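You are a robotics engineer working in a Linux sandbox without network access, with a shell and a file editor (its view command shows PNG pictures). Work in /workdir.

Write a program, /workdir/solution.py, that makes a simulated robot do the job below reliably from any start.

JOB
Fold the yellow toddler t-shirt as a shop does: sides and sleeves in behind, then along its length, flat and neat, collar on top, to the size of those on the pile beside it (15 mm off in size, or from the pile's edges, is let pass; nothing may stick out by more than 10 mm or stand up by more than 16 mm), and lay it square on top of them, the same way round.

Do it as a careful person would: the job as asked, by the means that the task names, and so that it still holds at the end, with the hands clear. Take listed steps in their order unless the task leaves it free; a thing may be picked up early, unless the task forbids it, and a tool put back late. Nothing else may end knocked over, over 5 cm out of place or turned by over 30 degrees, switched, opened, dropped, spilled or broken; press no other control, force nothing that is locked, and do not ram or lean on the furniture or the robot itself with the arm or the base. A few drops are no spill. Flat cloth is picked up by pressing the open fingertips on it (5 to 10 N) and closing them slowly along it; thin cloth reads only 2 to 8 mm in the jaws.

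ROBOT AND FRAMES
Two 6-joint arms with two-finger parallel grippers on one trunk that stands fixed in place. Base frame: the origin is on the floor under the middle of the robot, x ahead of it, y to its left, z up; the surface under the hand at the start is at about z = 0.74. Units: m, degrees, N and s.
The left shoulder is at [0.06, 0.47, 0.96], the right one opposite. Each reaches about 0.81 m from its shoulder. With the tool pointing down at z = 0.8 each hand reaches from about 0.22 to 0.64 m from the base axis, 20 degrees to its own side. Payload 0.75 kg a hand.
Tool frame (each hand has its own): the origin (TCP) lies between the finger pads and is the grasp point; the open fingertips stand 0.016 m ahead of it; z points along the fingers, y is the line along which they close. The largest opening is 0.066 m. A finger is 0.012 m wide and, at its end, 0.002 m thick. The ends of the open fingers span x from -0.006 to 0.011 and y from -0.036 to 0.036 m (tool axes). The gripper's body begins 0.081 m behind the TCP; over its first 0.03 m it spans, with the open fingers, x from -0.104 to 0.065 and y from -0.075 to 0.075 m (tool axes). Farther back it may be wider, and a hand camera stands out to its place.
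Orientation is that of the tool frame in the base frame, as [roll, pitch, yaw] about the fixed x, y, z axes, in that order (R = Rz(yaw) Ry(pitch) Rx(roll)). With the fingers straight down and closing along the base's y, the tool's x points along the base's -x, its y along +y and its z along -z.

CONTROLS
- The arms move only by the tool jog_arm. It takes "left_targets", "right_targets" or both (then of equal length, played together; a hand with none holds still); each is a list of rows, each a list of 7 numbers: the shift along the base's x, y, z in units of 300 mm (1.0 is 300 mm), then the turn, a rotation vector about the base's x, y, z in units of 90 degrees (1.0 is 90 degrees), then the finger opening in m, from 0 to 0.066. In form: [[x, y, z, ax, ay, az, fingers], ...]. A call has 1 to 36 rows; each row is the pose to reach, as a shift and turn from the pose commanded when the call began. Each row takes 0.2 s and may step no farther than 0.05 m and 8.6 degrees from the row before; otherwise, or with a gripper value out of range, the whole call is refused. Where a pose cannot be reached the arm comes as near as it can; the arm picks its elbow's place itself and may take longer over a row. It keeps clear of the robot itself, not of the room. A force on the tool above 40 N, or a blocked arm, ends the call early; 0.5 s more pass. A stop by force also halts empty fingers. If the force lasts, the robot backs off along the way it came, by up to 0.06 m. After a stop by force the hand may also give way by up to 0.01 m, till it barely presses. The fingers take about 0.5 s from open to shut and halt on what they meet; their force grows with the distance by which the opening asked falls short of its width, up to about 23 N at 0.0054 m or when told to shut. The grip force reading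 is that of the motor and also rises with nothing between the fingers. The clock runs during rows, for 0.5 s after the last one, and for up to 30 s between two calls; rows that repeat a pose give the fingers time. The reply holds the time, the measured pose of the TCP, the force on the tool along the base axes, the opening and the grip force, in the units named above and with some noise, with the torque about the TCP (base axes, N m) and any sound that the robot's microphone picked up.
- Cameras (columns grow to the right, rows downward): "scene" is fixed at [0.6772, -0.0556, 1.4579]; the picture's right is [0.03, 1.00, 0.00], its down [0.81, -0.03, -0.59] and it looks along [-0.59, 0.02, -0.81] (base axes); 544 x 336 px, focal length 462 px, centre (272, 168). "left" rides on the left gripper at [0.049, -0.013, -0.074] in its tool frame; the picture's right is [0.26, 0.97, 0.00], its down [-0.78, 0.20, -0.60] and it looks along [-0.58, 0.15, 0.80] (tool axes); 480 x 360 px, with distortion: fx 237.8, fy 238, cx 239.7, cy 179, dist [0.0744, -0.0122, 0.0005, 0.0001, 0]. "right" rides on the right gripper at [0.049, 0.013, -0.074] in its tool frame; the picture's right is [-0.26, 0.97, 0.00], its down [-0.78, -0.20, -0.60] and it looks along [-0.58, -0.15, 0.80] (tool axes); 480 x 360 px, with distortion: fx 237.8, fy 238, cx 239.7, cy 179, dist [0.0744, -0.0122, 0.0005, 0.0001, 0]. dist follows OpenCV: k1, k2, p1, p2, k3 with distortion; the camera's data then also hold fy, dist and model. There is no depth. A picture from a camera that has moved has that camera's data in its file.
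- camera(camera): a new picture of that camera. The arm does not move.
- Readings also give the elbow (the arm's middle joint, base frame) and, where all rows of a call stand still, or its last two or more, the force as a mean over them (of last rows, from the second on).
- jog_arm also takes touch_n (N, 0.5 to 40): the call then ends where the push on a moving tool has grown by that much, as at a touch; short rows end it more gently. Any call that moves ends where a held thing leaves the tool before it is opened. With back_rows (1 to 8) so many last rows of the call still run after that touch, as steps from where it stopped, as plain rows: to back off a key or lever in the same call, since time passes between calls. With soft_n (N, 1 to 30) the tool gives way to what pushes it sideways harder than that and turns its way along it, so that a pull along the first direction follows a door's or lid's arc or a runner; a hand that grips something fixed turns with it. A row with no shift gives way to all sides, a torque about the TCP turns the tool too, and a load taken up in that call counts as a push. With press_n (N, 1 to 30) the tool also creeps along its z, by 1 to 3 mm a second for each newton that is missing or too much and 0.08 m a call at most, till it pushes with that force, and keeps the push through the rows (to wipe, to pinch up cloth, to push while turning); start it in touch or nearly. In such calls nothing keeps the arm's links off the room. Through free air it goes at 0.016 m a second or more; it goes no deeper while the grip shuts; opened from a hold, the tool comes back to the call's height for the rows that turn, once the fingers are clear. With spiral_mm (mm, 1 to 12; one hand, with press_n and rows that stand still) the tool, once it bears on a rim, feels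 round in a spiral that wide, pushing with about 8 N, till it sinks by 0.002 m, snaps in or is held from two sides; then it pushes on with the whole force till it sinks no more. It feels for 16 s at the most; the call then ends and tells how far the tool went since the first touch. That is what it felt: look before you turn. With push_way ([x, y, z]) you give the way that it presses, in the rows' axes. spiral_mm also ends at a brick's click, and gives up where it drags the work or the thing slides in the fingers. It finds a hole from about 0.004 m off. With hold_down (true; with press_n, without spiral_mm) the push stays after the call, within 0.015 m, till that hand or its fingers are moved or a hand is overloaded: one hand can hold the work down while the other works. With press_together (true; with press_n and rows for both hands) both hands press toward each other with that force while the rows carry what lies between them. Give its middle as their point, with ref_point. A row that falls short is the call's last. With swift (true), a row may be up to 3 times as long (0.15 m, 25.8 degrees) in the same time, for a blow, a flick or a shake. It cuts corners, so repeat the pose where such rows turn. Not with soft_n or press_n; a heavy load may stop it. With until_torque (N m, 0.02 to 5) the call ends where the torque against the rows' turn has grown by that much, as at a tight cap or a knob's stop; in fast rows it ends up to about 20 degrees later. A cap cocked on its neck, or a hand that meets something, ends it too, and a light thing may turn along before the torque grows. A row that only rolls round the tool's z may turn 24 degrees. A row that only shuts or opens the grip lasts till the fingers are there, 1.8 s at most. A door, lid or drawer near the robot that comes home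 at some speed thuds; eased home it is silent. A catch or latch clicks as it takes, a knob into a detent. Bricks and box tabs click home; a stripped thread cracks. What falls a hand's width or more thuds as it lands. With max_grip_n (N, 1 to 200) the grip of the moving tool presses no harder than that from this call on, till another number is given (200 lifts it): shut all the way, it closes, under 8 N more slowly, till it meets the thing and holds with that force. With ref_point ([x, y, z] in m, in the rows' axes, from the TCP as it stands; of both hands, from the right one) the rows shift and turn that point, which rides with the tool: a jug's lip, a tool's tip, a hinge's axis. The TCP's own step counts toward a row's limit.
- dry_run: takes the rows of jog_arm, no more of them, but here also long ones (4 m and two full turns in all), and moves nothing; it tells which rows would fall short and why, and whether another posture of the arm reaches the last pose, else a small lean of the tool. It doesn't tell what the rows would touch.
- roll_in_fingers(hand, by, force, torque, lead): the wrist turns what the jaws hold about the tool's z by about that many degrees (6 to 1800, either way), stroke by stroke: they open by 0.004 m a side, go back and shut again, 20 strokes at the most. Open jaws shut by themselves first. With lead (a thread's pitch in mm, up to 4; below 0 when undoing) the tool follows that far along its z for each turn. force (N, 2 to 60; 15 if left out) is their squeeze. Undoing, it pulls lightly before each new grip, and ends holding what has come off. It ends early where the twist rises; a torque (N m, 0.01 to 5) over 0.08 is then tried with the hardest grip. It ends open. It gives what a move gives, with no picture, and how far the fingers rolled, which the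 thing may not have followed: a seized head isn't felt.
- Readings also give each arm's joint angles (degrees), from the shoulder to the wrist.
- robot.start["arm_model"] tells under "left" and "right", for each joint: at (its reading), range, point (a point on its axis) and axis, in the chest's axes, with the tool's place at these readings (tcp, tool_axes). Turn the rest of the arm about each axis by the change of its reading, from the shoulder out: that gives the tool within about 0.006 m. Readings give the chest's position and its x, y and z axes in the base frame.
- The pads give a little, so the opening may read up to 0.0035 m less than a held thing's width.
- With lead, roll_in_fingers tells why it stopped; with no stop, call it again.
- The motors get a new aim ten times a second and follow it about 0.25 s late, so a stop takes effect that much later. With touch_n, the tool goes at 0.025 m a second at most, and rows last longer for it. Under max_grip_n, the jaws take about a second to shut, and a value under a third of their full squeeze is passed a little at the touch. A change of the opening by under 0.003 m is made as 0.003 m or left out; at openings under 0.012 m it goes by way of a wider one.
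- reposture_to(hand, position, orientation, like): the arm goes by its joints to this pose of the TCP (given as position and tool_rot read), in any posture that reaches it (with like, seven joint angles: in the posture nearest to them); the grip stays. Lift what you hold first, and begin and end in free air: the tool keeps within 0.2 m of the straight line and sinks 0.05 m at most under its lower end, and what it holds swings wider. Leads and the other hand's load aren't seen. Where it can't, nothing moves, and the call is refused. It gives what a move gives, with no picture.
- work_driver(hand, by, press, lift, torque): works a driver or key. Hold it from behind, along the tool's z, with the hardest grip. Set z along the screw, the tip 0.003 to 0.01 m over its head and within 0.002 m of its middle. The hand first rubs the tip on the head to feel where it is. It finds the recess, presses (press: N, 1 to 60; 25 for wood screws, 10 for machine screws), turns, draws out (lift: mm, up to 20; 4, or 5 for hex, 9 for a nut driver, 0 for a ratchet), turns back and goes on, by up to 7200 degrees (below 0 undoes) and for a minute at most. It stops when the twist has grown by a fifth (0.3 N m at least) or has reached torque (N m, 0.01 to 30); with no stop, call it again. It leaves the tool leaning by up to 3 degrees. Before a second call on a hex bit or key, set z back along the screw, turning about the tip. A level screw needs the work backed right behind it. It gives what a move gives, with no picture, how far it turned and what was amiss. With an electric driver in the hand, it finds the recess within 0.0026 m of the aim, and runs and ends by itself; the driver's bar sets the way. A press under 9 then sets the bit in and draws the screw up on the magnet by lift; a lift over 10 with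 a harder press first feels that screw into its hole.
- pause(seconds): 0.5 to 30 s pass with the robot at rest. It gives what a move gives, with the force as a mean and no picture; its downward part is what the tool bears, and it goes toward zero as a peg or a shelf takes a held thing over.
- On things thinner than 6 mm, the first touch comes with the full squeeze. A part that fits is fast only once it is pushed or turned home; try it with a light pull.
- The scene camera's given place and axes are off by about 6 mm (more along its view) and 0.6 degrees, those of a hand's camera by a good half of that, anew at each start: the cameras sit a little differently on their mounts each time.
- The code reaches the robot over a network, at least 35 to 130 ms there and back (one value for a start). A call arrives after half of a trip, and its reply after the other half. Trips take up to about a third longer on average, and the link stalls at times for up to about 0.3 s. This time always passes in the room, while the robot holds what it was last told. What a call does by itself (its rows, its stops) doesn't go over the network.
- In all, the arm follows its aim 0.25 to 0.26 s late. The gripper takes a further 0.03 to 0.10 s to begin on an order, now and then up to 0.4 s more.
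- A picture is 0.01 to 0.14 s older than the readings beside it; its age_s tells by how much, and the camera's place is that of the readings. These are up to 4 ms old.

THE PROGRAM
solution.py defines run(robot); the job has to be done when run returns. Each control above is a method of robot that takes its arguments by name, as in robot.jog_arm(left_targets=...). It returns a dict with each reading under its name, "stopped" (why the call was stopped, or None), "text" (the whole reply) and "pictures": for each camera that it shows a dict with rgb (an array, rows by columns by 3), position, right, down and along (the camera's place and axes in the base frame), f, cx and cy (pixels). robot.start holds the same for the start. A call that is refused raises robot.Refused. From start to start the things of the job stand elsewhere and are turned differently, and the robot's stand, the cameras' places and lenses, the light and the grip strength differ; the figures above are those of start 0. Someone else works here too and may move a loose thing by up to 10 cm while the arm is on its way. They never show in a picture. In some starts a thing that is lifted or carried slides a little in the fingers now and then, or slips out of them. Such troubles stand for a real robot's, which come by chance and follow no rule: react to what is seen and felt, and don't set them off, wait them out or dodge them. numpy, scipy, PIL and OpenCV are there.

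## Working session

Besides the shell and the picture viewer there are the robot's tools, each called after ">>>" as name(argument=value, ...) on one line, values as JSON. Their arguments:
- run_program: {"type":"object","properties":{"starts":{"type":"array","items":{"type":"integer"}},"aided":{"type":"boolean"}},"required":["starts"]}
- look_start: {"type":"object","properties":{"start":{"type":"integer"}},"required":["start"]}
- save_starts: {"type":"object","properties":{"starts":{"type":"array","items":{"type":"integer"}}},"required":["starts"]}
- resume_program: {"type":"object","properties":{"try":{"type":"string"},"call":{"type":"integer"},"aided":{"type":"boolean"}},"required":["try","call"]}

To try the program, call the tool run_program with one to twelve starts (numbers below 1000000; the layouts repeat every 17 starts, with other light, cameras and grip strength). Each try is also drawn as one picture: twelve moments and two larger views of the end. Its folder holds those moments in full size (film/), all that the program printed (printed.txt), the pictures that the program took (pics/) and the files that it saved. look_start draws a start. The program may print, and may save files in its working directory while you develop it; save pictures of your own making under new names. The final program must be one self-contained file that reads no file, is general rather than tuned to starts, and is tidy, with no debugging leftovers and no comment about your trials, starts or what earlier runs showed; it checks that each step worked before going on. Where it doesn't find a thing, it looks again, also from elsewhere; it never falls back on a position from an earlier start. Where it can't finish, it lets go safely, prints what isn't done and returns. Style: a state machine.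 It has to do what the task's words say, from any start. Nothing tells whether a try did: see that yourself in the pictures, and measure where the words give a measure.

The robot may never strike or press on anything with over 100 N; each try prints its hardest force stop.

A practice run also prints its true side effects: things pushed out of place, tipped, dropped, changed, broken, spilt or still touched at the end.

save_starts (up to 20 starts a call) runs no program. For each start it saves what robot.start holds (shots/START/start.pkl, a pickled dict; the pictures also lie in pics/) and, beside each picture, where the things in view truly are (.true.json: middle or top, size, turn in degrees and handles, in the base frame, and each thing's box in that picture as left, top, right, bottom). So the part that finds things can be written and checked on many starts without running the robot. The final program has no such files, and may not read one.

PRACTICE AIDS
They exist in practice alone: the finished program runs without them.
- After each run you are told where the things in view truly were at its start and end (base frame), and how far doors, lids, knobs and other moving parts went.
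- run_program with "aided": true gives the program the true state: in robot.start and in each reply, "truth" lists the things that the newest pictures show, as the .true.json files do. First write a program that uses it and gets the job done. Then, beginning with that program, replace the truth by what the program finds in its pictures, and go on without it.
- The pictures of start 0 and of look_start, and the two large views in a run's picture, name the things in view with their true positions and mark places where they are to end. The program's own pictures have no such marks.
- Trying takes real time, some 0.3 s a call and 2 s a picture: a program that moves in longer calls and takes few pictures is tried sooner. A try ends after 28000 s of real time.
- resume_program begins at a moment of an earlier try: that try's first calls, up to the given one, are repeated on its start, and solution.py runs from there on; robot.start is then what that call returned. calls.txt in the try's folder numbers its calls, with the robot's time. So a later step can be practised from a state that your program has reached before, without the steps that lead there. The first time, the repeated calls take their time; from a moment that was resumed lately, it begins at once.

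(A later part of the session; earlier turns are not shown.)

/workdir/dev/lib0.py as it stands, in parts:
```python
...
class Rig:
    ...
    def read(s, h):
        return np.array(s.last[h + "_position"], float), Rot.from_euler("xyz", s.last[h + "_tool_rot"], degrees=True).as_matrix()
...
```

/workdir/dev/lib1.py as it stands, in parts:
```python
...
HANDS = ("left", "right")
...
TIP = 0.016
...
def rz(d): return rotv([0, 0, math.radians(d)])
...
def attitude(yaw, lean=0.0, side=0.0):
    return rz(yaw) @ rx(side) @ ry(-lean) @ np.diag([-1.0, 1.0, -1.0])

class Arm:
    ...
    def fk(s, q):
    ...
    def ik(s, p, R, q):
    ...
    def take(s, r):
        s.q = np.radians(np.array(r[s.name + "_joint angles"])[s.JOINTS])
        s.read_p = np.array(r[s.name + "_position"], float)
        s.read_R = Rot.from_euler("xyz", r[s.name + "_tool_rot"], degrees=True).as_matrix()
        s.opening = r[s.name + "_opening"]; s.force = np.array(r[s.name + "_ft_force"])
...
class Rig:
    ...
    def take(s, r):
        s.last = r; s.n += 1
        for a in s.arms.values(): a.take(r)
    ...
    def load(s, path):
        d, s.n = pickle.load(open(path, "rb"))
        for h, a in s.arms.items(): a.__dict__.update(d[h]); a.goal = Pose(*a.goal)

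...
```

View /tmp/a.png

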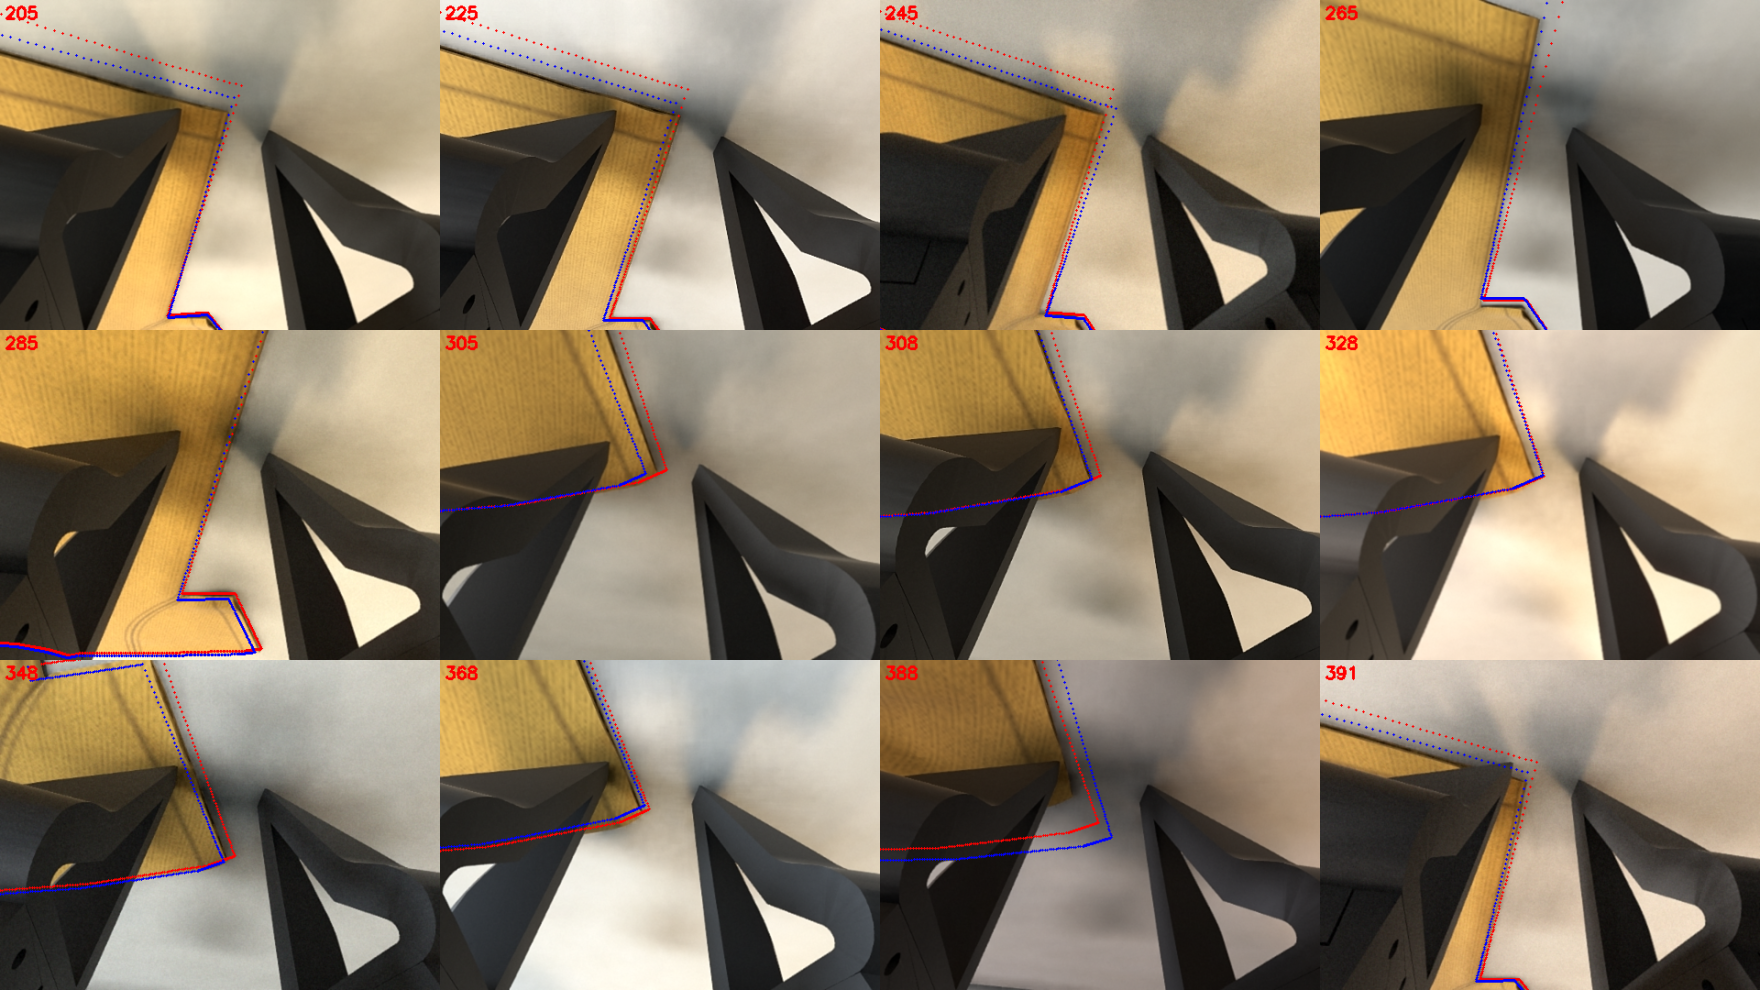

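```bash
cd /workdir/dev; cat > fitservo2.py <<'EOF'
exec(open('lib1.py').read())
import glob
LOG=lambda x:None
np.set_printoptions(precision=3,suppress=True,linewidth=200)
rows=[]
for d in sorted(glob.glob('/workdir/runs/007_*')):
    n=int(d.split('start')[-1]); st=pickle.load(open(f'/workdir/shots/{n}/start.pkl','rb')); arms={h:Arm(h,st) for h in HANDS}
    prev={h:a.q for h,a in arms.items()}
    for r in pickle.load(open(d+'/rec.pkl','rb')):
        if 'read' not in r: continue
        a=arms[r['h']]; q=r['q']; qc,e=a.ik(*r['sent'],q)
        p,R,J,G=a.fk(q); a.take(r['read'])
        if e<2e-4 and not r['read']['stopped']: rows.append(dict(n=n,tag=r['tag'],h=r['h'],q=q,dq=q-prev[r['h']],lag=qc-q,G=G,J=J,F=a.force,fkerr=p-a.read_p,tq=np.array(r['read'][r['h']+'_torque'])))
        prev[r['h']]=q
pickle.dump(rows,open('/tmp/servo.pkl','wb'))
print('fk err',np.mean([r['fkerr'] for r in rows],0)*1000,np.std([r['fkerr'] for r in rows],0)*1000)
tags=sorted(set(r['tag'] for r in rows))
for t in tags:
  for h in HANDS:
    R=[r for r in rows if r['tag']==t and r['h']==h]
    if len(R)<3: continue
    L=np.degrees([r['lag']+Arm.SAG*r['G'] for r in R]); print(f"{t:13s}{h[0]} n={len(R):3d} dq={np.degrees(np.mean([r['dq'] for r in R],0)).round(0)} lag={L.mean(0).round(2)} sd={L.std(0).round(2)} G={np.mean([r['G'] for r in R],0)[1:3].round(1)} F={np.mean([r['F'] for r in R],0).round(1)}")
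EOF
python3 fitservo2.py
```

```text
fk err [ 0.053  0.034 -0.062] [0.268 0.295 0.368]
arc          l n=  9 dq=[ 10.  10. -21.  -0.   1.  10.] lag=[ 0.21  1.7  -1.57 -0.26  0.29 -0.21] sd=[0.17 0.53 0.72 0.42 0.29 0.24] G=[8.6 3.3] F=[-2.9  3.8  1.6]
arc          r n=  9 dq=[ 6.  3. -8. -1.  1.  7.] lag=[-0.07  3.17 -1.31 -1.01 -0.48  1.11] sd=[0.32 5.18 1.36 2.51 1.29 3.77] G=[8.2 3.1] F=[-1.3 -1.9  1.3]
drag         l n= 12 dq=[-3.  5. -8. -0. -0. -5.] lag=[-0.36 -0.18  2.13  0.08 -0.97 -0.81] sd=[0.77 0.61 0.96 0.26 0.71 0.44] G=[9.9 3.7] F=[-5.2  2.1  7.3]
drag         r n= 12 dq=[-1.  4. -5.  2. -7. -1.] lag=[-0.04 -0.24  2.22  0.39 -1.02 -0.75] sd=[0.89 0.41 0.81 0.38 0.6  0.43] G=[9.9 3.7] F=[-4.2 -2.1  7.5]
hem hover    l n=  6 dq=[  6.   6.  39.   1. -51.   3.] lag=[-0.09  1.65 -0.35 -0.25 -0.35 -0.52] sd=[0.27 0.29 0.62 0.23 0.32 0.35] G=[6.4 2.5] F=[ 0.2 -0.4  1.1]
hem hover    r n=  6 dq=[ 24.  18.  16. -16. -21. 103.] lag=[-0.13  1.85 -0.81  0.02 -0.01 -0.72] sd=[0.32 0.26 0.49 0.28 0.37 0.49] G=[6.4 2.5] F=[0.7 0.3 1.2]
hem press    l n=  6 dq=[-0.  4. -0.  0. -3. -1.] lag=[-0.23  2.69 -0.69 -0.38 -0.34 -0.41] sd=[0.21 0.42 0.77 0.32 0.17 0.31] G=[6.5 2.4] F=[-2.8  3.7 17.4]
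hem press    r n=  6 dq=[-0.  4. -1.  0. -2. -1.] lag=[-0.36  2.93 -1.03 -0.01 -0.6  -0.73] sd=[0.51 0.35 0.33 0.29 0.6  0.43] G=[6.5 2.4] F=[-4.1 -4.8 18.6]
hem shut     l n=  5 dq=[ 1.  2. -5. -0.  2.  2.] lag=[ 0.5   2.58 -1.03 -0.41 -0.22  0.12] sd=[0.22 0.38 0.56 0.27 0.23 0.23] G=[6.9 2.5] F=[-2.5  5.2 14.1]
hem shut     r n=  5 dq=[ 1.  2. -5. -0.  2.  2.] lag=[ 0.36  2.58 -1.13 -0.14 -0.12 -0.23] sd=[0.44 0.12 0.29 0.4  0.19 0.65] G=[6.9 2.5] F=[-2.2 -5.3 14.4]
hover        l n= 12 dq=[  0.  37. -29.   4.  -3. -10.] lag=[ 0.35 -0.71  0.98  0.26 -0.68 -0.61] sd=[0.26 0.61 1.32 0.28 0.78 0.51] G=[9.6 3.6] F=[-5.4  3.8  1.2]
hover        r n= 12 dq=[ -1.  38. -32.   1.   2. -13.] lag=[ 0.1  -0.96  1.42  0.43 -0.79 -1.07] sd=[0.33 0.75 1.51 0.15 0.89 0.32] G=[9.6 3.6] F=[-5.5 -3.6  1. ]
off          l n= 18 dq=[-0. -7. -1. -1.  9.  1.] lag=[ 0.06  0.83 -2.65 -0.45  0.97  0.24] sd=[0.35 1.78 1.92 0.36 1.3  0.48] G=[9.2 3.8] F=[ 0.9 -0.9 -1.5]
off          r n= 16 dq=[ 0. -7. -1. -0.  8.  0.] lag=[-0.11  1.15 -1.84 -0.72  0.37  0.85] sd=[0.28 3.06 2.52 2.   2.18 3.38] G=[8.9 3.7] F=[ 1.9  1.7 -1.5]
open         l n= 11 dq=[ 0. -0. -0.  0. -0.  0.] lag=[ 0.06  1.44 -1.26 -0.42  0.49 -0.14] sd=[0.24 0.68 0.89 0.45 0.46 0.25] G=[8.9 3.4] F=[-1.3  2.1  2. ]
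open         r n= 10 dq=[ 0.  0. -0.  0. -0. -0.] lag=[-0.1   2.84 -1.09 -0.94 -0.38  1.02] sd=[0.31 4.98 1.41 2.33 1.35 3.46] G=[8.4 3.2] F=[-1.6 -2.1  1.1]
sleeve hover l n= 10 dq=[-30.  22. -14.   1. -10. -30.] lag=[ 0.07  1.87 -1.45 -0.3   0.54 -0.29] sd=[0.17 0.72 1.14 0.17 0.55 0.28] G=[8.8 3.3] F=[-1.1  0.2  1.1]
sleeve hover r n=  8 dq=[-25.  23. -20.  -3.   2.  -4.] lag=[ 0.04  1.9  -1.69 -0.22  0.55 -0.26] sd=[0.18 0.52 0.78 0.16 0.27 0.29] G=[8.8 3.3] F=[-1.8 -0.5  1.1]
sleeve press l n= 10 dq=[ 0.  2. -1. -0. -1. -0.] lag=[ 0.29  3.02 -1.25 -0.36  0.11 -0.22] sd=[0.2  0.73 1.02 0.14 0.38 0.23] G=[8.9 3.3] F=[-5.6  2.5 15. ]
sleeve press r n=  8 dq=[ 0.  2. -0. -0. -2. -0.] lag=[ 0.14  2.86 -1.21 -0.29  0.22 -0.13] sd=[0.18 0.55 0.88 0.23 0.37 0.29] G=[8.8 3.2] F=[-3.9 -2.4 12. ]
sleeve shut  l n= 10 dq=[ 2.  2. -4. -0.  1.  2.] lag=[ 1.09  2.96 -1.54 -0.33  0.55  0.26] sd=[0.05 0.81 1.   0.13 0.52 0.2 ] G=[9.1 3.3] F=[-4.8  4.6 12.2]
sleeve shut  r n=  8 dq=[ 2.  2. -5. -0.  2.  2.] lag=[ 0.9   2.92 -1.79 -0.19  0.45  0.19] sd=[0.23 0.56 0.83 0.23 0.33 0.39] G=[9.  3.3] F=[-4.9 -3.9 10.1]
up           l n= 12 dq=[-1. -4.  1. -0.  4.  0.] lag=[ 0.13 -2.24  1.15  0.25 -0.5  -0.34] sd=[0.23 0.76 1.28 0.19 0.99 0.28] G=[9.8 3.8] F=[ 3.8 -2.2 -1.4]
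up           r n= 12 dq=[-0. -4.  1.  0.  4.  0.] lag=[ 0.1  -2.36  1.27  0.37 -0.54 -0.44] sd=[0.18 0.51 0.84 0.17 0.54 0.28] G=[9.8 3.8] F=[ 3.7  2.6 -1.2]
view         l n= 96 dq=[ 1. -3. -0. -2.  6. -1.] lag=[ 0.1  -0.57  0.19 -0.09 -0.17 -0.21] sd=[0.45 2.42 4.55 0.49 2.17 0.8 ] G=[7.6 3.6] F=[ 0.9 -0.8 -0.1]
view         r n= 96 dq=[ 1. -5.  2. -0.  7. -6.] lag=[-0.27 -0.48  0.11  0.29 -0.26 -0.5 ] sd=[2.4  2.09 4.27 2.25 3.51 2.2 ] G=[7.6 3.6] F=[ 0.8  0.6 -0.3]
watch        l n=  8 dq=[-17. -51.  56.  16.  13. -95.] lag=[-0.27 -0.37  0.46 -0.19 -0.33 -0.92] sd=[0.24 0.56 0.63 0.23 0.34 0.59] G=[6.1 3.8] F=[ 3.2 -1.9  0.2]
watch        r n= 10 dq=[ -19.  -12.   23.   17.  -30. -101.] lag=[-0.25  1.23  0.15  0.38 -0.66 -0.93] sd=[0.17 0.27 0.43 0.31 0.28 0.35] G=[5.9 3.8] F=[0.2 0.1 1. ]
```

```bash
cd /workdir/dev; tail -5 ../runs/007_start225/calls.txt; python3 - <<'EOF'
exec(open('lib1.py').read())
LOG=lambda x:None
st=pickle.load(open('/workdir/shots/225/start.pkl','rb')); a=Arm('right',st); print(np.degrees(a.limits).T)
for r in (0.18,0.2,0.22,0.25,0.28,0.32):
    o=''
    for lean in (-45,-30,-15,0,15,30):
        R=attitude(0,lean); q,e=a.ik(np.array([0.06+r,-0.47,0.795])-TIP*R[:,2],R,a.q0); o+=f" | {lean}: {np.degrees(q[[1,2,4]]).round().astype(int)} {'ok' if e<1e-3 else 'NO'}"
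    print(r,o)
import glob,json
for s in range(17):
    T={t['name']:t for f in glob.glob(f'/workdir/shots/{s}/pics/*.true.json') for t in json.load(open(f))['things']}
    b=T.get('folded blue t-shirt')
    if b:
        d=rz(b['yaw']+90)[:2,0]; n=np.array(b['centre'][:2])-0.09*d; print(s,b['centre'],b['yaw']+90,n.round(3),round(np.linalg.norm(n-[0.06,-0.47]),3))
EOF
```

```text
78 81.1 s camera
79 84.0 s jog_arm
80 84.0 s camera
81 84.1 s camera
82 84.2 s camera
[[-175. -104.    2. -175. -105. -175.]
 [ 175.   70.  178.  175.  126.  175.]]
0.18  | -45: [ 25 125  75] ok | -30: [ 14 134  62] ok | -15: [  3 145  47] ok | 0: [ -7 155  32] ok | 15: [-15 166  14] ok | 30: [-17 177 -10] ok
0.2  | -45: [ 27 120  78] ok | -30: [ 16 130  64] ok | -15: [  6 141  49] ok | 0: [ -4 151  33] ok | 15: [-11 162  14] ok | 30: [-12 173 -11] ok
0.22  | -45: [ 29 115  80] ok | -30: [ 19 126  66] ok | -15: [  8 136  50] ok | 0: [ -1 147  34] ok | 15: [ -8 159  14] ok | 30: [ -9 170 -11] ok
0.25  | -45: [ 33 108  84] ok | -30: [ 22 119  69] ok | -15: [ 12 130  53] ok | 0: [  3 141  35] ok | 15: [ -3 153  15] ok | 30: [ -4 164 -10] ok
0.28  | -45: [ 37 100  88] ok | -30: [ 26 111  72] ok | -15: [ 16 123  56] ok | 0: [  8 135  37] ok | 15: [  1 147  17] ok | 30: [  0 158  -8] ok
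0.32  | -45: [42 89 94] ok | -30: [ 31 101  77] ok | -15: [ 22 114  60] ok | 0: [ 13 127  41] ok | 15: [  7 139  19] ok | 30: [  5 150  -5] ok
0 [0.438, -0.461, 0.77] -4.0 [ 0.348 -0.455] 0.289
1 [0.45, -0.418, 0.77] 17.0 [ 0.364 -0.444] 0.305
3 [0.5, -0.384, 0.77] 20.0 [ 0.415 -0.415] 0.36
4 [0.375, -0.401, 0.77] 11.0 [ 0.287 -0.418] 0.233
5 [0.434, -0.456, 0.77] -6.0 [ 0.344 -0.447] 0.285
6 [0.516, -0.366, 0.77] -17.0 [ 0.43 -0.34] 0.392
7 [0.337, -0.364, 0.77] 17.0 [ 0.251 -0.39 ] 0.207
8 [0.298, -0.39, 0.77] -28.0 [ 0.219 -0.348] 0.2
9 [0.484, -0.399, 0.77] -10.0 [ 0.395 -0.383] 0.346
10 [0.456, -0.434, 0.77] -22.0 [ 0.373 -0.4  ] 0.32
11 [0.48, -0.498, 0.77] -28.0 [ 0.401 -0.456] 0.341
12 [0.379, -0.396, 0.77] -27.0 [ 0.299 -0.355] 0.265
13 [0.473, -0.401, 0.77] 13.0 [ 0.385 -0.421] 0.329
14 [0.518, -0.357, 0.77] -1.0 [ 0.428 -0.355] 0.385
15 [0.518, -0.367, 0.772] 19.0 [ 0.433 -0.396] 0.38
16 [0.413, -0.443, 0.77] -10.0 [ 0.324 -0.427] 0.268
```

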